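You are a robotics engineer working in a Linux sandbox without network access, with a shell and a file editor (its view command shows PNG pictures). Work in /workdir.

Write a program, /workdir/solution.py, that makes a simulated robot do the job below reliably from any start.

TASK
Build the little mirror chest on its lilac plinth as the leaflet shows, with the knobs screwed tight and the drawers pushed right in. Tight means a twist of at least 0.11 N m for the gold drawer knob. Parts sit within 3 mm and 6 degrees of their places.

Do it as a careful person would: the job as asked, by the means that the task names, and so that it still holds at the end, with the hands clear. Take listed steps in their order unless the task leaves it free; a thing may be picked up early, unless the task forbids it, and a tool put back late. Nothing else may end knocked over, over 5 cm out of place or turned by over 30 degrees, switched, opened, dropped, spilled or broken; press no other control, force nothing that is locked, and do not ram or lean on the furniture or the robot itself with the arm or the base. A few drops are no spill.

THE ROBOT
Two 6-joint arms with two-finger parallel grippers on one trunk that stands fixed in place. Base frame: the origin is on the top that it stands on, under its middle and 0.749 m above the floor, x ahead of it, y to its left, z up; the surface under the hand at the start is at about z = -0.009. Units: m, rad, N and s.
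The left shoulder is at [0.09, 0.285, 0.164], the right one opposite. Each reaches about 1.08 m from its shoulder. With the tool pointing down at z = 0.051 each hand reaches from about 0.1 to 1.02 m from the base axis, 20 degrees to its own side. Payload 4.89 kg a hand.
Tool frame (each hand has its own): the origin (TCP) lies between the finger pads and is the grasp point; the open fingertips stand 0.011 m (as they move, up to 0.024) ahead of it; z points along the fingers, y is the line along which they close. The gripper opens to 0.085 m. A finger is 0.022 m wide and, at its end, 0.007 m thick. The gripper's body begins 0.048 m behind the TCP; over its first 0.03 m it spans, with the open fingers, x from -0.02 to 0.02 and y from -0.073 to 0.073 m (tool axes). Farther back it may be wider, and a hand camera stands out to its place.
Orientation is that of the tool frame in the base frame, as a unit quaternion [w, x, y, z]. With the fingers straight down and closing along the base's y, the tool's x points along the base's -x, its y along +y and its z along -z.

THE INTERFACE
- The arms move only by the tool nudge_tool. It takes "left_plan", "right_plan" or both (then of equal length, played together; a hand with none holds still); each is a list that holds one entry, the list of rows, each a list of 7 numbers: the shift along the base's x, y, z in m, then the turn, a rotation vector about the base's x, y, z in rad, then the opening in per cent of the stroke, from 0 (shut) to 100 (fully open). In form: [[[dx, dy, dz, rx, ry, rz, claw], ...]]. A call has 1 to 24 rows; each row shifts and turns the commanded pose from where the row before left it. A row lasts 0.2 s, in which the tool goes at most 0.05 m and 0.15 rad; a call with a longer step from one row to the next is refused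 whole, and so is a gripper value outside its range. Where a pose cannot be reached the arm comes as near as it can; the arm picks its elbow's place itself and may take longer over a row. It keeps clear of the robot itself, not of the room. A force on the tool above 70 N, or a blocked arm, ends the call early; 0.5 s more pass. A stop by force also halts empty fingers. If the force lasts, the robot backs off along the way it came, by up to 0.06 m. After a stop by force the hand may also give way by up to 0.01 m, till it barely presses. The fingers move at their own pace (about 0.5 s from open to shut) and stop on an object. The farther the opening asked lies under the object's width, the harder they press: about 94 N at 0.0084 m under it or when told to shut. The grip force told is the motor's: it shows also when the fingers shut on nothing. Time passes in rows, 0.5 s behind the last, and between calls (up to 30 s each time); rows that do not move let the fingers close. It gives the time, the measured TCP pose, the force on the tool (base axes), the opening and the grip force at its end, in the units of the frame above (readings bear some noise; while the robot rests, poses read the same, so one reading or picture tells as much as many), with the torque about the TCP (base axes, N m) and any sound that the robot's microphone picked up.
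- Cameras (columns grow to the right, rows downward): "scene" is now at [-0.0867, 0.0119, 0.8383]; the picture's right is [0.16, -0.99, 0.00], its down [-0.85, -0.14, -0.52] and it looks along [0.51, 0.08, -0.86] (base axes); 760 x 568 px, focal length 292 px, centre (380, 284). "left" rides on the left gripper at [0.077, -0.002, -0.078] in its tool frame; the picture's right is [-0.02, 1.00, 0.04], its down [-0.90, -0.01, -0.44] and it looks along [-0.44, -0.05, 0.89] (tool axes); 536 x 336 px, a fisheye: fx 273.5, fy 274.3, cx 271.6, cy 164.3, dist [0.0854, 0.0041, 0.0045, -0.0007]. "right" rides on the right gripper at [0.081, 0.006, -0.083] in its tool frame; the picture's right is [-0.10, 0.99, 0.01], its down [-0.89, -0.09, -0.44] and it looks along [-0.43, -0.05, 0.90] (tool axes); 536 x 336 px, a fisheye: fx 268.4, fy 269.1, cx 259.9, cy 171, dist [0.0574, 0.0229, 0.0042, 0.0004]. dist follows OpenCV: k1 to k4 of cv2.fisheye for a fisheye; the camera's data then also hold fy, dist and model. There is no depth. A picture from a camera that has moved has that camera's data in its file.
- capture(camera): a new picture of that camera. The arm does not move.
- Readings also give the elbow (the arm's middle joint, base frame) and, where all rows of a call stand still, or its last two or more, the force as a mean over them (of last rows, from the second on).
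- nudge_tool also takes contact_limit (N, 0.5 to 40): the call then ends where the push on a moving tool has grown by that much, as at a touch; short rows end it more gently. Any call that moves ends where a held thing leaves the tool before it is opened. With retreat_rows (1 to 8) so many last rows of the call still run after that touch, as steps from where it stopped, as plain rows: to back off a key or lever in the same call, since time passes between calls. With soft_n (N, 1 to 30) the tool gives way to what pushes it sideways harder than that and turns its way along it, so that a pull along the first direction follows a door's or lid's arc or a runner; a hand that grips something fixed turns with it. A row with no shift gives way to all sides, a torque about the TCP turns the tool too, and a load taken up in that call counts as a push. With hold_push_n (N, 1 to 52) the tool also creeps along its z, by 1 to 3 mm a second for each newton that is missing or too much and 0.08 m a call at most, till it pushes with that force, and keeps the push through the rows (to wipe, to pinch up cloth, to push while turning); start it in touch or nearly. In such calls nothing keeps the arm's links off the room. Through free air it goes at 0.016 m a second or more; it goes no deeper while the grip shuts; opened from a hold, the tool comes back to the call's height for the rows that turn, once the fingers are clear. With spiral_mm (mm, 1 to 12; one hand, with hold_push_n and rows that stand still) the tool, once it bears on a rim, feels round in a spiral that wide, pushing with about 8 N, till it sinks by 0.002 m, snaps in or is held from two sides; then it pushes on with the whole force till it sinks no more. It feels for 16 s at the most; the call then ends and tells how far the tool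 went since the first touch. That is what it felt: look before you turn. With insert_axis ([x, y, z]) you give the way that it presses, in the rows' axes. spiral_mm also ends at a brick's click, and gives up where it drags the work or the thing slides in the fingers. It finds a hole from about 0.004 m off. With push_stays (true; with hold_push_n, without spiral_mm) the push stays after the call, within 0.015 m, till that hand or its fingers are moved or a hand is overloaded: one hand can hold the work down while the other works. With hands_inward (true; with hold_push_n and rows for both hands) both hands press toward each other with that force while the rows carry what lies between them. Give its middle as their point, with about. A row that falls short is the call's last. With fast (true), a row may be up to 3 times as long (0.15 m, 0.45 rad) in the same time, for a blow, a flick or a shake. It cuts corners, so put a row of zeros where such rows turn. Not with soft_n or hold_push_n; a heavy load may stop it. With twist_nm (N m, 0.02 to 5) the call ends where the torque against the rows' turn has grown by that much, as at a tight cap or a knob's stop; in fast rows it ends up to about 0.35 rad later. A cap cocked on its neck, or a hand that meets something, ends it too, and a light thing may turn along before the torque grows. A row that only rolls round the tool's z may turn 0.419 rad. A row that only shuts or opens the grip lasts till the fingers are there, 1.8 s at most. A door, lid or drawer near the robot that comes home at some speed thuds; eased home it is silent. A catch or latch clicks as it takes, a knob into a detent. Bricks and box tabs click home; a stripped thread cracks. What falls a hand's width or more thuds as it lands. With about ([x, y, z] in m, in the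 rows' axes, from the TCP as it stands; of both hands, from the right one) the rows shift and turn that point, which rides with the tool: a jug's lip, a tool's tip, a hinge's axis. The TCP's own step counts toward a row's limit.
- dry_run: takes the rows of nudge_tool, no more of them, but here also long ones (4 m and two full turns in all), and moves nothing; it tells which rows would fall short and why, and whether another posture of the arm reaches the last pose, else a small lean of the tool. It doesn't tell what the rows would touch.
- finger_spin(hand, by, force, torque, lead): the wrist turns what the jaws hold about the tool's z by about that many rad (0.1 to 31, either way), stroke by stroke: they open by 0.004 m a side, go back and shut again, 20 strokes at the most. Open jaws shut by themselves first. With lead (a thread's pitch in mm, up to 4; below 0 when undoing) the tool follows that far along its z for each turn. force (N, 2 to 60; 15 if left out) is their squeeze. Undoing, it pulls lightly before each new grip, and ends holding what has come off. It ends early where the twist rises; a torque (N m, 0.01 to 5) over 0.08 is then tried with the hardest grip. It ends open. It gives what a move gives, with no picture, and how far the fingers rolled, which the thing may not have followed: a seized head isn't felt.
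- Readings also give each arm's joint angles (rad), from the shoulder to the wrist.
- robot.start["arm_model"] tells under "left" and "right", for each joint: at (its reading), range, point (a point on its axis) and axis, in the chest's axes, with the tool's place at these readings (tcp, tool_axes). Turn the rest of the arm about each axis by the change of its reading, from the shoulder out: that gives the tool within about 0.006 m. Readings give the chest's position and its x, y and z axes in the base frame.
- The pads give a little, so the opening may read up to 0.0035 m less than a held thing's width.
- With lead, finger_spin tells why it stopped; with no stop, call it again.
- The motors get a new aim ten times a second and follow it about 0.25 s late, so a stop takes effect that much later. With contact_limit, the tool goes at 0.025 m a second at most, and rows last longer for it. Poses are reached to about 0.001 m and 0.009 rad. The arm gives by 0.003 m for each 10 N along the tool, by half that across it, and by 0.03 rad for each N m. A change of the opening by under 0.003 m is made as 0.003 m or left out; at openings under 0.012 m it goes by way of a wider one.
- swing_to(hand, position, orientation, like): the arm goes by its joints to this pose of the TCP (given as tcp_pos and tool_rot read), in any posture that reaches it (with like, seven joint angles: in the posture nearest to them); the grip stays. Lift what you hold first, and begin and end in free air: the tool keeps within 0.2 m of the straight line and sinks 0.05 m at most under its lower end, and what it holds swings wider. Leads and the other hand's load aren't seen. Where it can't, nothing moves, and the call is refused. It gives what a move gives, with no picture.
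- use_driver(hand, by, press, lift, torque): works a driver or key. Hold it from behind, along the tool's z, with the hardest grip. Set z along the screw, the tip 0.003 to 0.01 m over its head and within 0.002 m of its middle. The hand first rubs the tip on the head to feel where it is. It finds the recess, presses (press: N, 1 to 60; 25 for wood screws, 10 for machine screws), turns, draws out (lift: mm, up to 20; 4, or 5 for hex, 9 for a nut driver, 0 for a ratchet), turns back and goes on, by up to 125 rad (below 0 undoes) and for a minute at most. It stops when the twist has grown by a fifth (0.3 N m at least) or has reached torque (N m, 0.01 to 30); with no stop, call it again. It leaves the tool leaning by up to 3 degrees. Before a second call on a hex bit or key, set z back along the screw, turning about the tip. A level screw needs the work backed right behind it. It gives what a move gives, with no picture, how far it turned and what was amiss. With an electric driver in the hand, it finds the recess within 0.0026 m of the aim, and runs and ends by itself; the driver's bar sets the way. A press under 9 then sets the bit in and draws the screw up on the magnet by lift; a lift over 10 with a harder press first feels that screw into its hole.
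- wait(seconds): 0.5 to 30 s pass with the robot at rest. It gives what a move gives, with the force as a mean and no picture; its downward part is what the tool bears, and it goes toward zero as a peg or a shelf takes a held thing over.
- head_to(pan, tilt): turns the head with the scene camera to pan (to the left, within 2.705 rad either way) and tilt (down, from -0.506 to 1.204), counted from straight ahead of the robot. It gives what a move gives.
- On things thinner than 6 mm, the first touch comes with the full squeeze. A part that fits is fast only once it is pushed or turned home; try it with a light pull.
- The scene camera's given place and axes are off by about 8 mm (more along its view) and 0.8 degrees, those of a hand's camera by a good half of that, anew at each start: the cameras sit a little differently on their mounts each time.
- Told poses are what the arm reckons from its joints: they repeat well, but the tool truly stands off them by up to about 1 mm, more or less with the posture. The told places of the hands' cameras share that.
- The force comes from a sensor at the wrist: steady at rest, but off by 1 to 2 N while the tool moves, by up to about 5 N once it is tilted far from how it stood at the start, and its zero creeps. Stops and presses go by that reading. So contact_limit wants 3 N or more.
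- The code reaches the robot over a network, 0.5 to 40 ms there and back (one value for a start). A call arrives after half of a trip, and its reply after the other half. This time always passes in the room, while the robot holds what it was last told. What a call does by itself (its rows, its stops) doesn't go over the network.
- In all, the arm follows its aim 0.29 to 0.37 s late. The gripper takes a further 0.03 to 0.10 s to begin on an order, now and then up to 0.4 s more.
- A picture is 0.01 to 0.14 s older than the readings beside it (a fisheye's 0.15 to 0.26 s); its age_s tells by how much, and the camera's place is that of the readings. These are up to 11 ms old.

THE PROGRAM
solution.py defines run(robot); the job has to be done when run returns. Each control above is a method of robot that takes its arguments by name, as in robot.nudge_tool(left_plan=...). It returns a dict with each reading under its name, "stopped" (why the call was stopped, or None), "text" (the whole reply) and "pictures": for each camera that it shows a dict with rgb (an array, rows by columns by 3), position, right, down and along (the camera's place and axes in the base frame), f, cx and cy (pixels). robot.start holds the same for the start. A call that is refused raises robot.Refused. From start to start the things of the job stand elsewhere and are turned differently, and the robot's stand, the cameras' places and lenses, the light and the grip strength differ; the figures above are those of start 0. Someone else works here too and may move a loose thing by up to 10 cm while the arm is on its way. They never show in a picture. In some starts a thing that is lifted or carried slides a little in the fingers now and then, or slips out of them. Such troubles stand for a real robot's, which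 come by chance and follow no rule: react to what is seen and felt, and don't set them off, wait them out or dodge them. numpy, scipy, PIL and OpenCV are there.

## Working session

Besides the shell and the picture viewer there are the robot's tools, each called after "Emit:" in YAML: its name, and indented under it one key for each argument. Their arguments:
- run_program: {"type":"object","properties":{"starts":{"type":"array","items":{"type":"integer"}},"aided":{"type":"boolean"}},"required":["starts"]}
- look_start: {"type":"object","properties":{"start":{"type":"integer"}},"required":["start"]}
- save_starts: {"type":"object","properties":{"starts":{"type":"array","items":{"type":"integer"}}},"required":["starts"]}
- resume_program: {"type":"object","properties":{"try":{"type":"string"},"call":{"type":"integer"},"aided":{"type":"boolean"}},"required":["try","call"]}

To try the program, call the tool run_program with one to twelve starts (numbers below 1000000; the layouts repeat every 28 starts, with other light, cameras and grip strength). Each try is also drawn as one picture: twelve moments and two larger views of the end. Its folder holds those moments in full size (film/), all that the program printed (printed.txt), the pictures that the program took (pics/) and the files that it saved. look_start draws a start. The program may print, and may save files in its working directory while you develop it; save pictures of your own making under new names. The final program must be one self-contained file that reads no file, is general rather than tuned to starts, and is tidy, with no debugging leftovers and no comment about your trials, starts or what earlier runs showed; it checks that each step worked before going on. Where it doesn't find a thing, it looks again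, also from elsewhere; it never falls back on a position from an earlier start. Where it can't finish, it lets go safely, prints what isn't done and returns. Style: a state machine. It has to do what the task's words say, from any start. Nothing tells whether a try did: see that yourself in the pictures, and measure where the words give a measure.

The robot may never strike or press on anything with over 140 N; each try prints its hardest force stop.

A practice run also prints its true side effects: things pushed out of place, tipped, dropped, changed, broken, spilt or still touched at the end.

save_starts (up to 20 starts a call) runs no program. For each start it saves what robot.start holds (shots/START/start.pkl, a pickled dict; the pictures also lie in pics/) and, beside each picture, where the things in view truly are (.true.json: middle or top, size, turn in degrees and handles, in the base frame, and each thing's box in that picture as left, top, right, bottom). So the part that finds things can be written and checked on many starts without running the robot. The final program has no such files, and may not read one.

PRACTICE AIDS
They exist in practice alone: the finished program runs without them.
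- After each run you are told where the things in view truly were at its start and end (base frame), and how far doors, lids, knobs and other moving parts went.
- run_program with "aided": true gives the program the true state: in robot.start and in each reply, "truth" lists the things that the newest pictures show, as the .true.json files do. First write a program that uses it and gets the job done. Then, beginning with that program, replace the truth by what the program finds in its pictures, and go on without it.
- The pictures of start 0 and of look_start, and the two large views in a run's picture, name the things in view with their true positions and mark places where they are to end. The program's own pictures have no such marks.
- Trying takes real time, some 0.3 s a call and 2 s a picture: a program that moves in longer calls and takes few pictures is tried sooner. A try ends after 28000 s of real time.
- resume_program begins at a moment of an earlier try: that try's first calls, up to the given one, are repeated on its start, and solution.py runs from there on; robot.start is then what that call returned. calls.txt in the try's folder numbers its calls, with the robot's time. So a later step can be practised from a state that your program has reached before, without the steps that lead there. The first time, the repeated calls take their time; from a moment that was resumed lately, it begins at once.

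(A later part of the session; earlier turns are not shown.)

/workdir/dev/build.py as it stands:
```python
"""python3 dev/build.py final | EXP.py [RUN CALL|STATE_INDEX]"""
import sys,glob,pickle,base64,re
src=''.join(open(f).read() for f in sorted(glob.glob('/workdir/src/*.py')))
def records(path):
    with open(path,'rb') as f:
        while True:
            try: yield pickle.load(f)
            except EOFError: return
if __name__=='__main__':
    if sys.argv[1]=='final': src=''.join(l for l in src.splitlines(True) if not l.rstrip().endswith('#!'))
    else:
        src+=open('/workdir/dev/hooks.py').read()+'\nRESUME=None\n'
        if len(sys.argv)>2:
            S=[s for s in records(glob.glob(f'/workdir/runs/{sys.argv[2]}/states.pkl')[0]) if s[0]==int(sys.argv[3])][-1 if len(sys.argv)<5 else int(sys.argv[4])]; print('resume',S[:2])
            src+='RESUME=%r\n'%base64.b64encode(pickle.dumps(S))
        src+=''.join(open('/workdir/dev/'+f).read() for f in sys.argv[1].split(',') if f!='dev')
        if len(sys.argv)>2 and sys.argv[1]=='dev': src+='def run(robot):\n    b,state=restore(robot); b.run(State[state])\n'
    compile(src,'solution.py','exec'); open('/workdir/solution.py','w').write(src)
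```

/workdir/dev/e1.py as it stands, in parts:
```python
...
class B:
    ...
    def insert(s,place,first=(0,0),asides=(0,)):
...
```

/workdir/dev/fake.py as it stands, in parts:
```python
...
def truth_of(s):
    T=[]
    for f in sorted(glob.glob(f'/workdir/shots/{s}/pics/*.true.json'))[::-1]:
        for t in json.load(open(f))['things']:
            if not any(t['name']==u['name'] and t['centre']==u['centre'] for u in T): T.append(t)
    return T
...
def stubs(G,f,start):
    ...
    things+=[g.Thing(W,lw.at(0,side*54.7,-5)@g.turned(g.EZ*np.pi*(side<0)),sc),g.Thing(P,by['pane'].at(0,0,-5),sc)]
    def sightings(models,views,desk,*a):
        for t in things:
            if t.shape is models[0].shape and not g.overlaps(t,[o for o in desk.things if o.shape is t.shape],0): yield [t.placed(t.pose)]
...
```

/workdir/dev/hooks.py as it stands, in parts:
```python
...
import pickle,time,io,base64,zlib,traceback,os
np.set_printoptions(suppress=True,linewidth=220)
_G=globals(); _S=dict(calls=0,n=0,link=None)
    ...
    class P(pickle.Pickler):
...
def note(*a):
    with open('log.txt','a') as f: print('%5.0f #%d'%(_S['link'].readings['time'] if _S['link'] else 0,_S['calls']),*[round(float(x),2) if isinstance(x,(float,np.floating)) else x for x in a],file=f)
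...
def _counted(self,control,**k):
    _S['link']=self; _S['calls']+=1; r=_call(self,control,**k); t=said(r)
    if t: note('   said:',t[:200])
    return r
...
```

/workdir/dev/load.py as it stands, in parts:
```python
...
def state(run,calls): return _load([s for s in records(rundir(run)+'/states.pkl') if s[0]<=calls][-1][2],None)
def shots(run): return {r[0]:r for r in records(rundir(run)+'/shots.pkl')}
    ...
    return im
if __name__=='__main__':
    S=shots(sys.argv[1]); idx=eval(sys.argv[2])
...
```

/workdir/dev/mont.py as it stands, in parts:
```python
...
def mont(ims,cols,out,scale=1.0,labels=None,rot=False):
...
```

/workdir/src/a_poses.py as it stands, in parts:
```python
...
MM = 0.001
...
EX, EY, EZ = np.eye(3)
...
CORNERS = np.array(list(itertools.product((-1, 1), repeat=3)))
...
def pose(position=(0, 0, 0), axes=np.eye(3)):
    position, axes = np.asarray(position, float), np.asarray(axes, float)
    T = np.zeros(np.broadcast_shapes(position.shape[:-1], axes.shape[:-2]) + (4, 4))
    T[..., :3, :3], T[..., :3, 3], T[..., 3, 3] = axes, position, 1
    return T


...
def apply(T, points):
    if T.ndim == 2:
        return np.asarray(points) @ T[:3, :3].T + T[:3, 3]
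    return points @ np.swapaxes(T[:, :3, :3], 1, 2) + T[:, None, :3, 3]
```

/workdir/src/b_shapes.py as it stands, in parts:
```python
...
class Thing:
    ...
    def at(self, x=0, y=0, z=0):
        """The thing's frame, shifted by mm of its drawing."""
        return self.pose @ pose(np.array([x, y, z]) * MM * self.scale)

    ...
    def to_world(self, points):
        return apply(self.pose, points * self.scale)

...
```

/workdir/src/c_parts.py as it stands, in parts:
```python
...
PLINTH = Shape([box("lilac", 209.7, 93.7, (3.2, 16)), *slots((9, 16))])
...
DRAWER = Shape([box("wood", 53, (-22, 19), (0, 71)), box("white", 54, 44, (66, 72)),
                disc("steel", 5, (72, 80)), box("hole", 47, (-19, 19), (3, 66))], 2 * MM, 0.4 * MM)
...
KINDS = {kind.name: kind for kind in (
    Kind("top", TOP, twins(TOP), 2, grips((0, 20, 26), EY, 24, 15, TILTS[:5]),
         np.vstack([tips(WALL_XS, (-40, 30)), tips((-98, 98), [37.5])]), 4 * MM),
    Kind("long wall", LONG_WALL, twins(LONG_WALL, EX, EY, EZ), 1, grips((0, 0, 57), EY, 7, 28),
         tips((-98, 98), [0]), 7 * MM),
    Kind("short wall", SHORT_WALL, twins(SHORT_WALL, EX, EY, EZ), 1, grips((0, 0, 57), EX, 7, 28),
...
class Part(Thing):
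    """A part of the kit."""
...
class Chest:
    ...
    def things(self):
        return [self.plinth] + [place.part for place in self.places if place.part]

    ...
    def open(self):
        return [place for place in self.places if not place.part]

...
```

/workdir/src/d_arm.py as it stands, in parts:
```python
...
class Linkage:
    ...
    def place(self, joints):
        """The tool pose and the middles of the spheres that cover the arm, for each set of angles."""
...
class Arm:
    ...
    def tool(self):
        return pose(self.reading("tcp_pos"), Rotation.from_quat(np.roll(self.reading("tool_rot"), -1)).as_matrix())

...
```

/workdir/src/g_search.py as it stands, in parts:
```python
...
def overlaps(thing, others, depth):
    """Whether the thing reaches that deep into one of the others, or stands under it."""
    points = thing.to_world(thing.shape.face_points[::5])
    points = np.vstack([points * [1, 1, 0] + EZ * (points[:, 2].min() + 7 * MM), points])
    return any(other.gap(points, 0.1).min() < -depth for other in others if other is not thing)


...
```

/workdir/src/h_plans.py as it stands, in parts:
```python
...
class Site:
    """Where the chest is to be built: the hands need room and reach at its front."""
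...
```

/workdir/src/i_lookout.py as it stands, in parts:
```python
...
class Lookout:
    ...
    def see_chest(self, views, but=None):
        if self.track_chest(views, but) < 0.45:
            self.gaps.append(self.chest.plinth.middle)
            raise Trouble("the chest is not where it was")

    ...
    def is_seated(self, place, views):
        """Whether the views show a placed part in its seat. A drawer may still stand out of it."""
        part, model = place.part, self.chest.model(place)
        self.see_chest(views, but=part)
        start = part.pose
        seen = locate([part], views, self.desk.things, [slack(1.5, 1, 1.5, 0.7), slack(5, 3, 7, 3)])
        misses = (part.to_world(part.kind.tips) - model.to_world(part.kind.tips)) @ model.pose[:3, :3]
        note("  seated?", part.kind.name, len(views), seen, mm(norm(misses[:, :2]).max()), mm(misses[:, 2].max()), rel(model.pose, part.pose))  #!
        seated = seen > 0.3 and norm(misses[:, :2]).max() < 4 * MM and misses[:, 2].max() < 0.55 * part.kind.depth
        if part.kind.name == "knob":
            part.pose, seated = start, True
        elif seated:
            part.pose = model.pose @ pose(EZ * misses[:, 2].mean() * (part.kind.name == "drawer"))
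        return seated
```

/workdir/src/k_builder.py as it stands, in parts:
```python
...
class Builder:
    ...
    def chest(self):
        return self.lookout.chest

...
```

```bash
cd /workdir && python3 - <<'EOF'
import sys; sys.path.insert(0,'dev')
from fake import truth_of
import os
print({s:len([t for t in truth_of(s) if any(k in t['name'] for k in('plinth','wall','top','drawer','post','pane','rail'))]) for s in sorted(map(int,os.listdir('shots')))})
EOF
python3 dev/fake.py 23 && cut -c1-150 runs/fake23/log.txt | grep -E "plan|site|TROUBLE|no way|strokes"
```

```text
{0: 16, 1: 16, 2: 16, 3: 16, 4: 16, 5: 16, 6: 16, 7: 16, 8: 16, 9: 16, 10: 16, 12: 16, 13: 16, 14: 16, 15: 16, 16: 16, 17: 16, 18: 16, 19: 16, 20: 15, 21: 16, 22: 16, 23: 16, 24: 15, 25: 16, 26: 16, 27: 16, 39: 16}
SEARCH: not found: knob
SEARCH: not found: knob
SEARCH: not found: knob
SEARCH: not found: knob
SEARCH: not found: knob
SEARCH: not found: knob
SEARCH: not found: knob
SEARCH: not found: knob
SEARCH: not found: knob
SEARCH: not found: knob
SEARCH: not found: knob
Not done: a knob is not fitted; a knob is not fitted; a knob is not fitted; a post is not fitted; a post is not fitted; a pane is not fitted; a rail is not fitted.
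start 23 t 617 calls 484 pics 179 cpu 32
   82 #82 site [-53.3, 47.2, 0.0, 0.0, 0.0, 21.0] 7.89 []
   82 #82 TROUBLE not found: knob
  101 #112 site [-53.3, 47.2, 0.0, 0.0, 0.0, 21.0] 7.89 []
  101 #112 TROUBLE not found: knob
  101 #112 plan Seating long wall left 3.28 tilt 0.0
  128 #134 plan Dragging long wall right 1.07 tilt 0.0
  146 #147 plan Seating short wall right 3.08 tilt 0.0
  168 #168 plan Seating short wall right 3.11 tilt 0.0
  191 #189 plan Seating short wall right 3.36 tilt 0.0
  214 #210 plan Seating short wall left 4.32 tilt 15.0
  241 #232 plan Seating top left 3.44 tilt 0.0
  273 #265 plan Sliding drawer left 3.16 tilt 45.0
  305 #290 plan Pushing drawer left 1.71 tilt 45.0
  314 #299 plan Sliding drawer left 3.37 tilt 45.0
  343 #324 plan Pushing drawer left 1.7 tilt 45.0
  353 #333 plan Handling rail left 3.98 tilt 0.0
  375 #348 plan Handling drawer left 2.99 tilt 0.0
  399 #363 plan Sliding drawer left 3.18 tilt 45.0
  452 #419 TROUBLE not found: knob
  475 #451 TROUBLE not found: knob
  494 #481 TROUBLE not found: knob
  514 #511 TROUBLE not found: knob
  534 #541 TROUBLE not found: knob
  553 #571 TROUBLE not found: knob
  573 #601 TROUBLE not found: knob
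  592 #631 TROUBLE not found: knob
  612 #661 TROUBLE not found: knob
```

```bash
cd /workdir && python3 - <<'EOF'
import sys,json,glob; sys.path.insert(0,'dev')
from fake import truth_of
from collections import Counter
for s in (0,3,23,5): print(s,dict(Counter(t['name'] for t in truth_of(s))))
for f in sorted(glob.glob('shots/23/pics/*.true.json')): d=json.load(open(f)); print(f,len(d['things']),[k for k in d if k!='things'])
EOF
```

```text
0 {'lilac chest plinth': 1, 'short chest wall': 4, 'long chest wall': 1, 'lilac chest top': 1, 'floral chest drawer': 3, 'grooved mirror post': 2, 'acrylic mirror pane': 1, 'lilac heart rail': 1, 'gold drawer knob': 2}
3 {'lilac chest plinth': 1, 'short chest wall': 4, 'long chest wall': 1, 'lilac chest top': 1, 'floral chest drawer': 3, 'grooved mirror post': 2, 'acrylic mirror pane': 1, 'lilac heart rail': 1, 'gold drawer knob': 2}
23 {'lilac chest plinth': 1, 'short chest wall': 4, 'long chest wall': 1, 'lilac chest top': 1, 'floral chest drawer': 3, 'grooved mirror post': 2, 'acrylic mirror pane': 1, 'lilac heart rail': 1, 'gold drawer knob': 2}
5 {'lilac chest plinth': 1, 'short chest wall': 4, 'long chest wall': 1, 'lilac chest top': 1, 'floral chest drawer': 3, 'grooved mirror post': 2, 'acrylic mirror pane': 1, 'lilac heart rail': 1, 'gold drawer knob': 2}
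shots/23/pics/000_left.true.json 16 ['time_s']
shots/23/pics/000_right.true.json 16 ['time_s']
shots/23/pics/000_scene.true.json 16 ['time_s']
```

```bash
cd /workdir && python3 - <<'EOF'
import pickle,cv2,numpy as np
ims=[]
for s in (3,15):
    S=pickle.load(open(f'runs/013_start{s}/shots.pkl','rb')); n,h,r=S[0]; im=np.asarray(r['pictures'][h]['rgb'])[150:400,230:560]
    ims.append(cv2.resize(im,None,fx=2.2,fy=2.2,interpolation=cv2.INTER_CUBIC))
cv2.imwrite('my/v.png',np.hstack(ims)[...,::-1])
EOF
ls my pics | head -40
```

```text
my:
cal013_10.pkl
cal013_15.pkl
cal013_16.pkl
cal013_22.pkl
cal013_25.pkl
cal013_3.pkl
cal2.pkl
cal23.pkl
cal2b.pkl
cal2c.pkl
m0.png
m1.png
m2.png
sets.pkl
v.png

pics:
```

View /workdir/my/v.png

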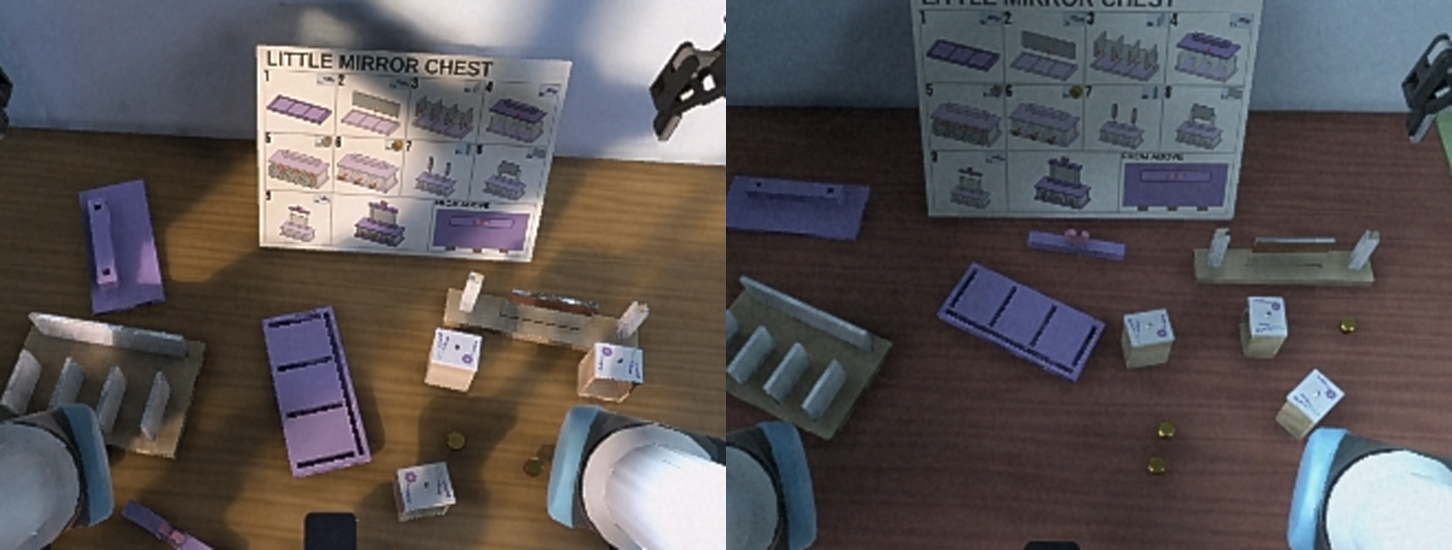

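```bash
cd /workdir && python3 - <<'EOF'
p='/workdir/dev/fake.py'; s=open(p).read()
s=s.replace("    def sightings(","""    rng=np.random.default_rng(int(start))
    while sum(t.shape is g.KNOB for t in things)<3:
        k=g.Part(g.KINDS['knob'],g.pose((rng.uniform(.2,.42),rng.uniform(-.3,0),things[0].pose[2,3])),sc)
        if not g.overlaps(k,things,-.035): things.append(k)
    def sightings(""")
open(p,'w').write(s)
EOF
(python3 dev/fake.py 23 0 1 2 4 5 6 > /tmp/f1.txt 2>&1 &  python3 dev/fake.py 3 7 8 9 10 12 13 > /tmp/f2.txt 2>&1; wait); cat /tmp/f1.txt /tmp/f2.txt | uniq -c | cut -c1-170
```

```text
      1 The chest is built.
      1 start 23 t 744 calls 494 pics 112 cpu 32
      9 CHOOSE: there is no way to fit the knob
      1 Not done: a knob is not fitted; a knob is not fitted; a knob is not fitted; a post is not fitted; a post is not fitted; a pane is not fitted; a rail is not fitted
      1 start 0 t 434 calls 296 pics 81 cpu 49
      9 FETCH: the right arm has no clear way
      1 Not done: a post is not fitted; a post is not fitted; a pane is not fitted; a rail is not fitted.
      1 start 1 t 703 calls 465 pics 97 cpu 39
      1 Not done: a drawer is not fitted; a knob is not fitted; a knob is not fitted; a knob is not fitted; a post is not fitted; a post is not fitted; a pane is not fitt
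      1 start 2 t 591 calls 411 pics 96 cpu 50
      1 The chest is built.
      1 start 4 t 752 calls 501 pics 112 cpu 31
      9 CHOOSE: there is no way to fit the knob
      1 Not done: a knob is not fitted; a knob is not fitted; a knob is not fitted; a post is not fitted; a post is not fitted; a pane is not fitted; a rail is not fitted
      1 start 5 t 387 calls 268 pics 77 cpu 73
      1 Not done: a drawer is not fitted; a drawer is not fitted; a knob is not fitted; a knob is not fitted; a knob is not fitted; a post is not fitted; a post is not fi
      1 start 6 t 523 calls 374 pics 87 cpu 44
      9 CHOOSE: there is no way to fit the knob
      1 Not done: a knob is not fitted; a knob is not fitted; a knob is not fitted; a post is not fitted; a post is not fitted; a pane is not fitted; a rail is not fitted
      1 start 3 t 429 calls 285 pics 78 cpu 73
      1 Not done: a drawer is not fitted; a knob is not fitted; a knob is not fitted; a knob is not fitted; a post is not fitted; a post is not fitted; a pane is not fitt
      1 start 7 t 625 calls 436 pics 100 cpu 62
      9 CHOOSE: there is no way to fit the knob
      1 Not done: a knob is not fitted; a knob is not fitted; a knob is not fitted; a post is not fitted; a post is not fitted; a pane is not fitted; a rail is not fitted
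      1 start 8 t 424 calls 284 pics 79 cpu 63
      9 CHOOSE: there is no way to fit the knob
      1 Not done: a knob is not fitted; a knob is not fitted; a knob is not fitted; a post is not fitted; a post is not fitted; a pane is not fitted; a rail is not fitted
      1 start 9 t 427 calls 285 pics 79 cpu 70
      9 CHOOSE: there is no way to fit the knob
      1 Not done: a knob is not fitted; a knob is not fitted; a knob is not fitted; a post is not fitted; a post is not fitted; a pane is not fitted; a rail is not fitted
      1 start 10 t 413 calls 281 pics 78 cpu 93
      9 CHOOSE: there is no way to fit the drawer
      1 Not done: a drawer is not fitted; a drawer is not fitted; a knob is not fitted; a knob is not fitted; a knob is not fitted; a post is not fitted; a post is not fi
      1 start 12 t 292 calls 199 pics 60 cpu 16
      1 The chest is built.
      1 start 13 t 742 calls 486 pics 109 cpu 30
```

Emit:
run_program:
  starts: [23,4,13]

```text
start 23: the program ran to its end; ended at 723 s after 386 calls; force stops 0; side effects: none; picture: runs/022_start23/film.png
truly, at the start (base frame, m): lilac chest plinth middle [0.295, 0.048, 0.005], turned -19.0 degrees; short chest wall middle [0.313, 0.401, 0.029], turned 97.0 degrees; short chest wall middle [0.319, 0.349, 0.029], turned 97.0 degrees; short chest wall middle [0.326, 0.297, 0.029], turned 97.0 degrees; short chest wall middle [0.333, 0.245, 0.029], turned 97.0 degrees; long chest wall middle [0.399, 0.333, 0.029], turned 97.0 degrees; lilac chest top middle [0.562, 0.259, 0.01], turned 71.0 degrees; floral chest drawer middle [0.344, -0.111, 0.035], turned 34.0 degrees; floral chest drawer middle [0.366, -0.272, 0.035], turned 66.0 degrees; floral chest drawer middle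 [0.233, -0.327, 0.035], turned 140.0 degrees; grooved mirror post middle [0.423, -0.114, 0.045], turned 112.0 degrees; grooved mirror post middle [0.465, -0.297, 0.045], turned 100.0 degrees; acrylic mirror pane middle [0.444, -0.206, 0.036], turned 103.0 degrees; lilac heart rail middle [0.429, 0.011, 0.017], turned -102.0 degrees; gold drawer knob middle [0.325, -0.179, 0.006], turned -101.0 degrees; gold drawer knob middle [0.206, -0.193, 0.006], turned -89.0 degrees
truly, at the end (base frame, m): lilac chest plinth middle [0.232, 0.107, 0.005], turned 2.0 degrees; short chest wall middle [0.312, 0.4, 0.029], turned 97.0 degrees; short chest wall middle [0.262, 0.103, 0.033], turned -178.0 degrees; short chest wall middle [0.203, 0.101, 0.033], turned -178.0 degrees; short chest wall middle [0.144, 0.099, 0.033], turned -178.0 degrees; long chest wall middle [0.231, 0.142, 0.033], turned 2.0 degrees; lilac chest top middle [0.562, 0.259, 0.01], turned 71.0 degrees; floral chest drawer middle [0.344, -0.111, 0.035], turned 34.0 degrees; floral chest drawer middle [0.366, -0.272, 0.035], turned 66.0 degrees; floral chest drawer middle [0.233, -0.327, 0.035], turned 140.0 degrees; grooved mirror post middle [0.423, -0.114, 0.045], turned 112.0 degrees; grooved mirror post middle [0.465, -0.297, 0.045], turned 100.0 degrees; acrylic mirror pane middle [0.444, -0.206, 0.036], turned 103.0 degrees; lilac heart rail middle [0.429, 0.011, 0.017], turned -102.0 degrees; gold drawer knob middle [0.325, -0.179, 0.006], turned -101.0 degrees; gold drawer knob middle [0.206, -0.193, 0.006], turned -89.0 degrees
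DELIVER: the chest is not where it was
DELIVER: the chest is not where it was
DELIVER: the chest is not where it was
DELIVER: the chest is not where it was
DELIVER: the chest is not where it was
DELIVER: the chest is not where it was
DELIVER: the chest is not where it was
DELIVER: the chest is not where it was
DELIVER: the chest is not where it was
Not done: a short wall is not fitted; a top is not fitted; a drawer is not fitted; a drawer is not fitted; a drawer is not fitted; a knob is not fitted; a knob is not fitted; a knob is not fitted; a post is not fitted; a post is not fitted; a pane is not fitted; a rail is not fitted.

start 4: the program ran to its end; ended at 446 s after 281 calls; force stops 0; side effects: none; picture: runs/022_start4/film.png
truly, at the start (base frame, m): lilac chest plinth middle [0.312, 0.055, 0.006], turned 2.0 degrees; short chest wall middle [0.273, 0.39, 0.03], turned 65.0 degrees; short chest wall middle [0.25, 0.343, 0.03], turned 65.0 degrees; short chest wall middle [0.227, 0.295, 0.03], turned 65.0 degrees; short chest wall middle [0.205, 0.247, 0.03], turned 65.0 degrees; long chest wall middle [0.309, 0.285, 0.03], turned 65.0 degrees; lilac chest top middle [0.564, 0.354, 0.011], turned 172.0 degrees; floral chest drawer middle [0.362, -0.038, 0.036], turned -115.0 degrees; floral chest drawer middle [0.212, -0.244, 0.036], turned -108.0 degrees; floral chest drawer middle [0.271, -0.379, 0.036], turned -68.0 degrees; grooved mirror post middle [0.392, -0.226, 0.046], turned -172.0 degrees; grooved mirror post middle [0.395, -0.416, 0.046], turned 91.0 degrees; acrylic mirror pane middle [0.393, -0.321, 0.037], turned 91.0 degrees; lilac heart rail middle [0.165, -0.07, 0.018], turned -115.0 degrees; gold drawer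 knob middle [0.263, -0.069, 0.007], turned -76.0 degrees; gold drawer knob middle [0.293, -0.309, 0.007], turned 49.0 degrees
truly, at the end (base frame, m): lilac chest plinth middle [0.287, 0.086, 0.006], turned 10.0 degrees; short chest wall middle [0.376, 0.097, 0.034], turned 10.0 degrees; short chest wall middle [0.318, 0.087, 0.034], turned 10.0 degrees; short chest wall middle [0.259, 0.076, 0.034], turned 10.0 degrees; short chest wall middle [0.2, 0.065, 0.034], turned 10.0 degrees; long chest wall middle [0.281, 0.123, 0.034], turned 10.0 degrees; lilac chest top middle [0.564, 0.354, 0.011], turned 172.0 degrees; floral chest drawer middle [0.52, 0.16, 0.036], turned 0.0 degrees; floral chest drawer middle [0.212, -0.244, 0.036], turned -108.0 degrees; floral chest drawer middle [0.271, -0.379, 0.036], turned -68.0 degrees; grooved mirror post middle [0.392, -0.226, 0.046], turned -172.0 degrees; grooved mirror post middle [0.395, -0.416, 0.046], turned 91.0 degrees; acrylic mirror pane middle [0.393, -0.321, 0.037], turned 91.0 degrees; lilac heart rail middle [0.165, -0.07, 0.018], turned -115.0 degrees; gold drawer knob middle [0.28, -0.16, 0.007], turned -106.0 degrees; gold drawer knob middle [0.293, -0.309, 0.007], turned 49.0 degrees
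CHOOSE: there is no way to fit the top
CHOOSE: there is no way to fit the top
CHOOSE: there is no way to fit the top
CHOOSE: there is no way to fit the top
CHOOSE: there is no way to fit the top
CHOOSE: there is no way to fit the top
CHOOSE: there is no way to fit the top
CHOOSE: there is no way to fit the top
CHOOSE: there is no way to fit the top
Not done: a top is not fitted; a drawer is not fitted; a drawer is not fitted; a drawer is not fitted; a knob is not fitted; a knob is not fitted; a knob is not fitted; a post is not fitted; a post is not fitted; a pane is not fitted; a rail is not fitted.

start 13: the program ran to its end; ended at 707 s after 431 calls; force stops 0; side effects: none; picture: runs/022_start13/film.png
truly, at the start (base frame, m): lilac chest plinth middle [0.392, 0.03, 0.006], turned -68.0 degrees; short chest wall middle [0.332, 0.431, 0.03], turned 85.0 degrees; short chest wall middle [0.328, 0.378, 0.03], turned 85.0 degrees; short chest wall middle [0.324, 0.326, 0.03], turned -95.0 degrees; short chest wall middle [0.319, 0.273, 0.03], turned 85.0 degrees; long chest wall middle [0.403, 0.346, 0.03], turned 85.0 degrees; lilac chest top middle [0.575, 0.384, 0.011], turned -31.0 degrees; floral chest drawer middle [0.34, -0.146, 0.037], turned -105.0 degrees; floral chest drawer middle [0.32, -0.242, 0.037], turned -151.0 degrees; floral chest drawer middle [0.267, -0.383, 0.037], turned 80.0 degrees; grooved mirror post middle [0.403, -0.171, 0.046], turned -3.0 degrees; grooved mirror post middle [0.416, -0.359, 0.046], turned 4.0 degrees; acrylic mirror pane middle [0.409, -0.265, 0.037], turned 94.0 degrees; lilac heart rail middle [0.144, 0.21, 0.019], turned 42.0 degrees; gold drawer knob middle [0.224, -0.048, 0.007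], turned -29.0 degrees; gold drawer knob middle [0.181, -0.24, 0.007], turned -117.0 degrees
truly, at the end (base frame, m): lilac chest plinth middle [0.39, 0.023, 0.006], turned -65.0 degrees; short chest wall middle [0.423, -0.06, 0.034], turned 115.0 degrees; short chest wall middle [0.398, -0.006, 0.034], turned 114.0 degrees; short chest wall middle [0.373, 0.048, 0.034], turned -65.0 degrees; short chest wall middle [0.349, 0.102, 0.034], turned 115.0 degrees; long chest wall middle [0.422, 0.037, 0.034], turned -65.0 degrees; lilac chest top middle [0.575, 0.383, 0.011], turned -31.0 degrees; floral chest drawer middle [0.34, -0.146, 0.037], turned -105.0 degrees; floral chest drawer middle [0.32, -0.242, 0.037], turned -151.0 degrees; floral chest drawer middle [0.267, -0.383, 0.037], turned 80.0 degrees; grooved mirror post middle [0.403, -0.171, 0.046], turned -3.0 degrees; grooved mirror post middle [0.416, -0.359, 0.046], turned 4.0 degrees; acrylic mirror pane middle [0.409, -0.265, 0.037], turned 94.0 degrees; lilac heart rail middle [0.144, 0.21, 0.019], turned 42.0 degrees; gold drawer knob middle [0.224, -0.048, 0.007], turned -29.0 degrees; gold drawer knob middle [0.181, -0.24, 0.007], turned -117.0 degrees
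DELIVER: the chest is not where it was
DELIVER: the chest is not where it was
DELIVER: the chest is not where it was
DELIVER: the chest is not where it was
DELIVER: the chest is not where it was
DELIVER: the chest is not where it was
DELIVER: the chest is not where it was
DELIVER: the chest is not where it was
DELIVER: the chest is not where it was
Not done: a top is not fitted; a drawer is not fitted; a drawer is not fitted; a drawer is not fitted; a knob is not fitted; a knob is not fitted; a knob is not fitted; a post is not fitted; a post is not fitted; a pane is not fitted; a rail is not fitted.
```

```bash
cd /workdir; grep -v "==" runs/022_start23/log.txt | cut -c1-165 | head -125
```

```text
   12 #8 plinth? [304.0, 40.0, 10.0] [np.float64(0.98), np.float64(0.98), np.float64(0.51)]
   71 #51 cal [0.12, 0.07, 0.1, 0.09, 0.12, 0.09, 0.15, 0.11, 0.12, 0.12, 0.11, 0.08, 0.08, 0.1] 0.94 [295.5, 46.9, -2.0]
  107 #82   chest 0.85 [-0.0, 0.5, 0.0, 0.0, -0.0, -0.1]
  107 #82 racks [(0.83, [348.0, 325.0]), (0.15, [540.0, 278.0]), (0.24, [399.0, -206.0])]
  107 #82  in rack long wall 0.82
  107 #82  in rack short wall 0.71
  107 #82  in rack short wall 0.82
  107 #82  in rack short wall 0.85
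  107 #82  in rack short wall 0.86
  107 #82 racks [(0.78, [444.0, -206.0]), (0.4, [429.0, -142.0]), (0.19, [586.0, 269.0])]
  107 #82  in rack pane 0.79
  107 #82  in rack post 0.86
  107 #82  in rack post 0.79
  107 #82 found top [(np.float64(0.72), [563.0, 258.0])]
  107 #82 found drawer [(np.float64(0.8), [343.0, -111.0]), (np.float64(0.75), [366.0, -273.0]), (np.float64(0.84), [233.0, -327.0]), (np.float64(0.27), [20.0, -301.
  107 #82 found rail [(np.float64(0.83), [429.0, 10.0]), (np.float64(0.37), [520.0, 240.0]), (np.float64(0.26), [602.0, 278.0]), (np.float64(0.37), [537.0, 300.0])]
  107 #82 found knob [(np.float64(0.64), [206.0, -193.0]), (np.float64(0.74), [324.0, -179.0]), (np.float64(0.71), [363.0, -401.0]), (np.float64(0.26), [490.0, -228.
  107 #82 site [-82.8, 37.1, -0.0, 0.0, 0.0, 21.0] 9.04 []
  107 #82 plan Seating long wall left 3.28 tilt 0.0
  144 #86   part long wall 0.83 166 0.83 [0.0, 0.0, -0.0, 0.2, 0.0, -0.0]
  151 #90   grip 6.4 6.6 [0.5, -0.4, 1.0]
  159 #94   load 0.81 [-0.5, -0.0, -0.0, 0.0, 0.2, 0.2]
  159 #94   chest 0.98 [0.1, -0.6, 0.0, -0.0, -0.0, 0.2]
  163 #98   load 0.79 [-1.1, -0.2, 0.9, -0.1, 0.8, -0.1]
  163 #98   chest 0.85 [0.1, 0.0, 0.1, -0.0, -0.0, 0.0]
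  164 #99   lined up 1 [0.0, 0.0] [[-0.5, -0.5, 0.5], [-0.5, 0.3, 0.1]]
  167 #101    said: stopped in row 6 (left hand): the force on the tool changed by as much as was asked; the commanded pose now lies on the row's line, as far along 
  167 #101   pushed [-0.1, -0.0, 5.3, -0.2, 0.1, 0.2] [-0.2, -0.1, 0.1]
  184 #102    said: the left tool went since the first touch: [0.0006, -0.0023, -0.0007]
  184 #102   spiral [2.2, -2.3, -1.5, -0.4, -0.7, 0.1] [2.7, -0.9, 3.7]
  187 #104    said: stopped in row 1 (left hand): the force on the tool changed by as much as was asked; the commanded pose now lies on the row's line, as far along 
  187 #104   pushed [1.4, -2.7, -1.2, -0.3, -0.6, 0.5] [-0.5, 0.2, 1.8]
  190 #108   chest 0.9 [0.7, -2.6, 0.1, -0.0, 0.0, 0.6]
  190 #108   seated? long wall 1 0.83 3.5 0.1 [0.4, -2.7, 0.1, 0.0, -0.0, 0.5]
  190 #108 plan Dragging long wall right 1.07 tilt 0.0
  199 #112   chest 0.73 [-0.2, 1.1, -0.1, 0.0, -0.0, -0.2]
  208 #118   grip 6.4 6.6 [-0.4, -0.1, 0.4]
  217 #123   chest 0.7 [-0.4, -0.3, -0.0, -0.0, -0.0, -0.0]
  217 #123 plan Seating short wall right 3.09 tilt 0.0
  221 #126   part short wall 0.9 150 0.9 [-1.0, 0.5, 0.1, -0.0, 0.1, 0.0]
  228 #130   grip 6.4 6.6 [-0.4, 0.2, 1.0]
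  234 #134   load 0.74 [-1.3, 0.6, 1.9, 0.2, 0.7, 0.1]
  234 #134   chest 0.75 [-0.1, -0.4, -0.3, 0.0, 0.0, 0.0]
  239 #139   load 0.74 [-0.2, 0.2, -0.1, 0.3, -0.1, -0.1]
  239 #139   chest 0.77 [-0.1, 0.2, -0.2, -0.0, 0.0, -0.0]
  239 #139   lined up 0 [0.0, 0.0] [[-0.1, -0.1, 1.0], [-0.2, -0.1, 1.1]]
  243 #141    said: stopped in row 7 (right hand): the force on the tool changed by as much as was asked; the commanded pose now lies on the row's line, as far along
  243 #141   pushed [-0.2, 0.2, 4.0, 0.1, -0.1, 0.1] [-0.5, 0.6, -0.2]
  260 #142    said: the right tool went since the first touch: [0.0012, 0.0022, -0.0002]
  260 #142   spiral [1.5, 2.2, -2.1, -0.4, -0.1, 0.1] [-4.5, -0.8, 9.3]
  263 #144    said: stopped in row 1 (right hand): the force on the tool changed by as much as was asked; the commanded pose now lies on the row's line, as far along
  263 #144   pushed [1.7, 2.4, -2.0, -0.2, 0.1, 0.4] [-1.0, 0.5, 0.5]
  267 #148   chest 0.71 [1.9, -1.3, -0.1, 0.0, -0.0, 0.2]
  267 #148   seated? short wall 1 0.81 2.1 0.9 [2.0, 0.6, 0.6, -0.6, -0.4, -0.1]
  267 #148 plan Seating short wall right 3.12 tilt 0.0
  272 #151   part short wall 0.92 150 0.92 [-0.7, 0.0, 0.0, 0.0, 0.1, -0.4]
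  282 #158   grip 6.4 6.6 [-0.3, 0.1, -0.1]
  289 #162   load 0.74 [-1.0, 0.5, 1.1, 0.1, 0.7, 0.2]
  289 #162   chest 0.7 [0.0, 2.6, -0.2, -0.0, 0.0, -0.2]
  293 #166   load 0.76 [-0.0, 0.2, 0.0, 0.2, -0.0, -0.0]
  293 #166   chest 0.72 [0.1, 0.1, -0.3, 0.0, 0.0, 0.0]
  295 #167   lined up 1 [0.0, 0.0] [[0.2, -0.2, 0.4], [0.2, -0.2, -0.1]]
  298 #169    said: stopped in row 7 (right hand): the force on the tool changed by as much as was asked; the commanded pose now lies on the row's line, as far along
  298 #169   pushed [-0.0, -0.1, 4.4, -0.5, 0.4, -0.0] [-1.3, -0.1, 0.3]
  315 #170    said: the right tool went since the first touch: [0.0003, -0.0032, 0.0]
  315 #170   spiral [1.0, -3.4, -0.8, -0.4, -0.2, 0.6] [2.9, 0.3, 8.3]
  317 #172   pushed [0.5, -3.3, -0.8, -0.4, 0.2, 0.2] [2.2, -1.5, 10.6]
  322 #176   chest 0.62 [0.9, -3.2, -0.3, -0.0, 0.0, 0.4]
  322 #176   seated? short wall 1 0.75 3.5 -0.0 [0.1, -3.5, -0.0, -0.0, -0.2, 0.6]
  322 #176 plan Seating short wall right 3.35 tilt 0.0
  327 #179   part short wall 0.86 150 0.86 [-0.7, 0.6, 0.0, -0.0, 0.0, 0.2]
  336 #185   grip 6.4 6.6 [-0.3, 0.4, 0.3]
  342 #189   load 0.71 [-0.3, 0.6, -0.2, 0.1, 0.3, 0.2]
  342 #189   chest 0.61 [0.2, 0.0, -0.2, 0.0, 0.0, 0.1]
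  347 #194   load 0.77 [0.0, -0.0, 0.3, 0.2, 0.1, -0.0]
  347 #194   chest 0.63 [-0.1, 0.1, -0.5, 0.0, -0.1, -0.0]
  349 #195   lined up 1 [0.0, 0.0] [[0.0, -0.1, -0.5], [0.2, -0.1, -0.1]]
  353 #197    said: stopped in row 7 (right hand): the force on the tool changed by as much as was asked; the commanded pose now lies on the row's line, as far along
  353 #197   pushed [0.2, -0.3, 0.3, 0.4, 0.6, -0.2] [-0.4, 0.2, 1.1]
  356 #201   chest 0.6 [-0.1, -2.8, -0.2, 0.0, 0.0, -0.1]
  356 #201   seated? short wall 1 0.81 2.1 0.7 [-0.4, -2.1, 0.7, -0.1, -0.3, -0.2]
  356 #201 plan Seating short wall left 4.34 tilt 15.0
  365 #205   part short wall 0.88 148 0.88 [0.1, -0.7, 0.1, -0.0, -0.0, -0.0]
  372 #209   grip 6.8 6.6 [0.8, 0.7, 0.4]
  378 #213   load 0.64 [-0.1, -0.2, -0.9, 0.1, -0.2, 0.1]
  378 #213   chest 0.36 [-0.0, 0.0, -0.0, 0.0, -0.0, 0.0]
  378 #213 TROUBLE the chest is not where it was
  393 #223   chest 0.49 [0.2, -0.1, -0.0, -0.0, 0.0, 0.2]
  393 #223 site [0.0, 0.0, 0.0, -0.0, 0.0, 0.0] 7.53 []
  410 #227   load 0.63 [-0.2, 0.1, -0.2, 0.0, -0.1, 0.1]
  410 #227   chest 0.39 [-0.0, 0.0, -0.0, -0.0, 0.0, 0.0]
  410 #227 TROUBLE the chest is not where it was
  419 #231    said: stopped in row 9 (left hand): the force on the tool changed by as much as was asked; the commanded pose now lies on the row's line, as far along 
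  419 #231   set down [-0.2, 0.1, 8.7, 0.1, 0.2, 0.2]
  423 #235   part short wall 0.9 149 0.9 [-0.8, -0.1, 0.0, 0.0, -0.2, 0.5]
  429 #241   chest 0.43 [-0.0, 0.0, 0.0, -0.0, -0.0, 0.0]
  429 #241 site [-0.0, 0.0, 0.0, 0.0, 0.0, -0.0] 7.53 []
  429 #241 plan Seating short wall left 4.33 tilt 15.0
  443 #244   part short wall 0.88 150 0.88 [0.3, -0.1, 0.0, 0.0, -0.1, -0.1]
  450 #248   grip 6.4 6.6 [0.2, -0.4, 0.5]
  457 #252   load 0.63 [-0.8, 0.1, -0.3, 0.4, -0.3, -0.0]
  457 #252   chest 0.4 [-0.0, -0.0, 0.0, 0.0, -0.0, -0.0]
  457 #252 TROUBLE the chest is not where it was
  471 #261   chest 0.49 [-0.0, 0.2, -0.0, 0.0, 0.0, 0.1]
  471 #261 site [0.0, 0.0, -0.0, -0.0, -0.0, 0.0] 7.52 []
  489 #265   load 0.8 [-0.1, 0.1, -0.2, 0.1, -0.1, 0.0]
  489 #265   chest 0.41 [0.0, 0.0, 0.0, 0.0, -0.0, 0.0]
  489 #265 TROUBLE the chest is not where it was
  501 #271    said: stopped in row 13 (left hand): the force on the tool changed by as much as was asked; the commanded pose now lies on the row's line, as far along
  501 #271   set down [-0.3, 0.2, -0.4, 0.0, 0.0, 0.2]
  505 #275   part short wall 0.77 150 0.77 [-0.5, 0.7, 0.0, 0.0, -0.1, 0.1]
  510 #281   chest 0.43 [-0.0, 0.0, 0.0, -0.0, -0.0, 0.0]
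  510 #281 site [0.0, 0.0, 0.0, -0.0, -0.0, -0.0] 7.52 []
  510 #281 plan Seating short wall left 4.33 tilt 15.0
  525 #284   part short wall 0.82 150 0.82 [0.1, 0.0, 0.0, -0.0, 0.0, -0.3]
  535 #291   grip 6.8 6.6 [1.2, 0.2, 0.0]
  542 #295   load 0.68 [-0.3, 0.2, -0.7, 0.1, -0.0, -0.0]
  542 #295   chest 0.41 [0.0, 0.0, -0.0, 0.0, -0.0, -0.0]
  542 #295 TROUBLE the chest is not where it was
  554 #303   chest 0.5 [-0.1, -0.0, -0.1, 0.0, 0.0, 0.0]
  554 #303 site [0.0, -0.0, 0.0, 0.0, -0.0, 0.0] 7.53 []
  571 #307   load 0.72 [-0.1, -0.1, -0.1, 0.2, -0.2, -0.0]
  571 #307   chest 0.38 [0.0, 0.0, 0.0, -0.0, -0.0, 0.0]
  571 #307 TROUBLE the chest is not where it was
  582 #312    said: stopped in row 13 (left hand): the force on the tool changed by as much as was asked; the commanded pose now lies on the row's line, as far along
```

```bash
cd /workdir && sed -i 's/^np.set_printoptions(suppress=True,linewidth=220)/np.set_printoptions(suppress=True,linewidth=220,legacy="1.25")/' dev/hooks.py && python3 - <<'EOF'
p='/workdir/dev/hooks.py'; s=open(p).read()
s=s.replace("    if t: note('   said:',t[:200])","    if t: note('   said:',t.replace('the force on the tool changed by as much as was asked','TOUCH').replace(\"; the commanded pose now lies on the row's line, as far along as the tool got\",'')[:300])")
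open(p,'w').write(s)
EOF
for s in 4 13; do echo "-- $s"; grep -E "plinth\?|cal|racks|found|close|site|plan|pushed|went|set down" runs/022_start$s/log.txt | sed 's/np.float64//g' | cut -c1-150 | head -42; done
```

```text
-- 4
   12 #8 plinth? [315.0, 47.0, 10.0] [(0.98), (0.97), (0.97)]
   72 #51 cal [0.24, 0.1, 0.17, 0.25, 0.15, 0.12, 0.25, 0.14, 0.08, 0.12, 0.13, 0.1, 0.1, 0.19] 0.94 [312.5, 54.8, -1.6]
  110 #82 racks [(0.84, [262.0, 308.0]), (0.39, [577.0, 381.0]), (0.34, [570.0, 326.0])]
  110 #82 racks [(0.73, [393.0, -321.0]), (0.36, [586.0, 370.0]), (0.38, [580.0, 324.0])]
  110 #82 found top [((0.94), [565.0, 355.0])]
  110 #82 found drawer [((0.78), [362.0, -38.0]), ((0.79), [212.0, -244.0]), ((0.68), [271.0, -379.0]), ((0.3), [21.0, -304.0]), ((0.29), [-23.0, 137.
  110 #82 found rail [((0.76), [165.0, -70.0]), ((0.81), [588.0, 315.0]), ((0.49), [596.0, 385.0]), ((0.29), [536.0, 393.0])]
  110 #82 found knob [((0.57), [294.0, -309.0]), ((0.66), [263.0, -69.0]), ((0.54), [49.0, -258.0])]
  124 #85  close 0.72
  124 #85 site [-21.8, 25.8, 0.0, 0.0, 0.0, 7.0] 8.7 []
  124 #85 plan Seating long wall right 3.09 tilt 0.0
  159 #107   pushed [-0.5, 0.1, 5.0, -0.2, 0.2, 0.2] [0.0, -0.3, 0.2]
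  177 #108    said: the right tool went since the first touch: [0.0027, 0.0004, -0.0021]
  178 #110   pushed [2.4, 0.9, -2.1, 0.3, 0.1, -0.5] [-3.8, 3.9, 6.5]
  183 #114 plan Dragging long wall right 1.07 tilt 0.0
  198 #127 plan Seating short wall right 3.08 tilt 0.0
  230 #150   pushed [-0.3, -0.1, 5.4, -0.3, 0.6, 0.1] [0.2, -0.7, 1.0]
  233 #151    said: the right tool went since the first touch: [-0.0005, 0.0, -0.006] | stopped in row 3 (right hand): it sank and bears again, or is 
  235 #153   pushed [-0.4, 0.3, -0.7, 0.1, 0.5, 0.1] [0.1, -0.6, 3.3]
  238 #157 plan Seating short wall right 3.1 tilt 0.0
  266 #177   pushed [0.0, -0.3, 4.5, -0.4, 0.9, 0.0] [0.8, -0.5, 1.7]
  283 #178    said: the right tool went since the first touch: [-0.0003, -0.0002, -0.003]
  286 #180   pushed [-0.1, -0.0, 1.4, -0.8, -0.1, 2.1] [2.5, -0.1, 1.6]
  299 #190 plan Seating short wall right 3.18 tilt 0.0
  330 #210   pushed [0.6, 0.0, 0.2, -0.4, 0.2, -0.2] [0.1, 0.2, 1.2]
  334 #214 plan Seating short wall right 3.76 tilt 0.0
  362 #235   pushed [0.3, -0.1, -0.4, 0.5, 0.7, -0.2] [0.1, -0.1, 1.1]
  366 #239 plan Handling drawer right 2.82 tilt 0.0
  399 #254   set down [0.7, 0.6, 0.8, 0.2, -0.2, 0.1]
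  402 #258 plan Handling knob left 3.38 tilt 0.0
  430 #273   set down [-0.4, -0.4, -0.8, 0.0, 0.2, 0.2]
-- 13
   12 #8 plinth? [395.0, 22.0, 10.0] [(0.98), (0.98), (0.39)]
   72 #51 cal [0.12, 0.16, 0.12, 0.1, 0.16, 0.13, 0.09, 0.15, 0.11, 0.16, 0.17, 0.13, 0.14, 0.16] 0.94 [391.7, 29.9, -1.2]
  109 #83 racks [(0.85, [351.0, 350.0]), (0.23, [596.0, 400.0]), (0.27, [357.0, 426.0])]
  109 #83 racks [(0.65, [409.0, -266.0]), (0.23, [580.0, 354.0]), (0.3, [553.0, 370.0])]
  109 #83 found top [((0.82), [575.0, 383.0])]
  109 #83 found drawer [((0.75), [320.0, -242.0]), ((0.76), [340.0, -146.0]), ((0.76), [267.0, -384.0])]
  109 #83 found rail [((0.82), [144.0, 210.0]), ((0.32), [580.0, 336.0])]
  109 #83 found knob [((0.72), [181.0, -240.0]), ((0.67), [223.0, -48.0]), ((0.6), [134.0, -309.0]), ((0.3), [-28.0, 129.0]), ((0.29), [392.0, -128.0]
  109 #83 site [0.0, 0.0, 0.0, 0.0, -0.0, -0.0] 7.73 []
  109 #83 plan Seating long wall left 3.19 tilt 0.0
  160 #108   pushed [-0.3, -0.8, 7.9, -0.6, -0.0, -0.2] [-0.2, 0.5, 0.8]
  177 #109    said: the left tool went since the first touch: [-0.0009, -0.002, -0.0075]
  179 #111   pushed [4.6, -2.7, 0.5, -0.9, -4.3, 2.5] [-0.6, 0.0, 1.0]
  191 #121 plan Seating short wall right 3.08 tilt 0.0
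  224 #142   pushed [-0.2, 0.4, 3.0, 0.2, 0.2, 0.1] [0.5, 0.6, 1.0]
  228 #143    said: the right tool went since the first touch: [0.0013, -0.0006, -0.0068] | stopped in row 3 (right hand): it sank and bears again, or
  230 #145   pushed [0.8, 0.9, -2.0, -0.8, 0.0, 0.2] [0.1, 0.1, 0.3]
  234 #149 plan Seating short wall right 3.2 tilt 0.0
  259 #167   pushed [-0.1, -0.0, -0.9, -0.0, -0.5, 0.2] [0.3, 0.5, 3.2]
  262 #171 plan Seating short wall right 3.91 tilt 0.0
  289 #190   pushed [-0.1, -0.3, -1.1, 0.1, 0.5, -0.1] [0.1, -0.1, 2.7]
  292 #194 plan Seating short wall left 4.12 tilt 15.0
  326 #215   pushed [-0.6, -0.3, 0.8, -0.3, -0.0, 0.1] [-0.3, 0.1, 0.4]
  330 #219 plan Seating top left 3.17 tilt 0.0
  365 #243 site [0.0, -0.0, 0.0, -0.0, -0.0, 0.0] 7.97 []
  392 #255   set down [1.0, -0.5, -0.6, 0.0, -0.2, -0.0]
  407 #266 site [-0.0, 0.0, 0.0, -0.0, 0.0, -0.0] 7.98 []
  407 #266 plan Seating top left 3.17 tilt 0.0
  448 #290 site [0.0, 0.0, 0.0, 0.0, 0.0, 0.0] 7.97 []
  475 #302   set down [0.3, 0.6, -0.2, -0.0, -0.3, -0.1]
  491 #313 site [0.0, 0.0, 0.0, 0.0, -0.0, 0.0] 7.97 []
  491 #313 plan Seating top left 3.17 tilt 0.0
  532 #336 site [-0.0, -0.0, -0.0, -0.0, -0.0, 0.0] 7.97 []
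  558 #347   set down [0.1, 0.4, 0.1, 0.1, -0.3, 0.2]
  573 #358 site [0.0, 0.0, 0.0, 0.0, -0.0, -0.0] 7.97 []
  573 #358 plan Seating top left 3.17 tilt 0.0
  615 #382 site [0.0, 0.0, -0.0, 0.0, -0.0, -0.0] 7.97 []
  643 #395   set down [0.8, 0.1, 0.3, -0.0, -0.1, 0.1]
  658 #406 site [0.0, 0.0, 0.0, 0.0, -0.0, -0.0] 7.97 []
  658 #406 plan Seating top left 3.17 tilt 0.0
  698 #425   set down [0.4, -0.1, 0.4, 0.1, -0.1, -0.2]
```

```bash
cd /workdir && python3 - <<'EOF'
p='/workdir/src/i_lookout.py'; s=open(p).read()
s=s.replace('''        part, model = place.part, self.chest.model(place)
        self.see_chest(views, but=part)
        start = part.pose
''','''        self.see_chest(views, but=place.part)
        part, start, model = place.part, place.part.pose, self.chest.model(place)
''')
open(p,'w').write(s)
p='/workdir/src/g_search.py'; s=open(p).read()
s=s.replace('''    points = np.vstack([points * [1, 1, 0] + EZ * (points[:, 2].min() + 7 * MM), points])''','''    points = np.vstack([points, *(points * [1, 1, 0] + EZ * (points[:, 2].min() + rise) for rise in (4 * MM, 9 * MM))])''')
open(p,'w').write(s)
EOF
cat > dev/top.py <<'EOF'
"""top view of the desk model: python3 dev/top.py RUN:CALL ... -> my/v.png"""
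from load import *
import load
def topview(b,k=620,label=''):
    im=np.full((int(.9*k),int(1.3*k),3),255,np.uint8); P=lambda p:np.round(np.c_[(.7-p[...,1].ravel())*k,(.8-p[...,0].ravel())*k]).astype(np.int32)
    for t in b.desk.fixtures+b.desk.things:
        for m,h,f in zip(t.shape.middles,t.shape.halves,t.shape.full):
            if f: cv2.polylines(im,[cv2.convexHull(P(t.to_world(m+h*CORNERS)))],True,(0,0,0) if t in b.desk.things else (150,150,150),1,cv2.LINE_AA)
        if t.shape in (DRAWER,PLINTH) and t.pose[2,2]>.9: cv2.arrowedLine(im,*map(tuple,P(np.array([t.at()[:3,3],t.at(0,45 if t.shape is DRAWER else -90)[:3,3]]))),(255,0,0),1,cv2.LINE_AA)
    if b.site: cv2.polylines(im,[cv2.convexHull(P(apply(b.site.pose,Site.FOOT)))],True,(0,160,0),1,cv2.LINE_AA)
    for a in b.desk.arms: cv2.circle(im,tuple(P(a.tool[:3,3])[0]),5,(0,0,255),-1)
    cv2.putText(im,label,(5,20),0,.7,(200,0,0),2); return im
if __name__=='__main__':
    mont([topview(state(a.split(':')[0],int((a+':9999').split(':')[1])),430,a) for a in sys.argv[1:]],3,'my/v.png',1)
EOF
cat dev/mont.py | head -12; python3 dev/top.py fake0 fake5 fake3 fake8 fake9 fake10 fake2 fake6 fake12
```

```text
import sys,pickle,numpy as np,cv2
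def mont(ims,cols,out,scale=1.0,labels=None,rot=False):
    ims=[cv2.resize(i[::-1,::-1] if rot else i,None,fx=scale,fy=scale,interpolation=cv2.INTER_CUBIC) for i in ims]
    h=max(i.shape[0] for i in ims); w=max(i.shape[1] for i in ims); rows=-(-len(ims)//cols)
    M=np.zeros((rows*h,cols*w,3),np.uint8)
    for k,i in enumerate(ims):
        i=np.ascontiguousarray(i)
        if i.ndim==2: i=np.dstack([i]*3)
        cv2.putText(i,str(labels[k] if labels else k),(4,16),0,0.5,(255,255,0),1)
        M[k//cols*h:k//cols*h+i.shape[0],k%cols*w:k%cols*w+i.shape[1]]=i
    cv2.imwrite(out,M[:,:,::-1])
if __name__=='__main__':
```

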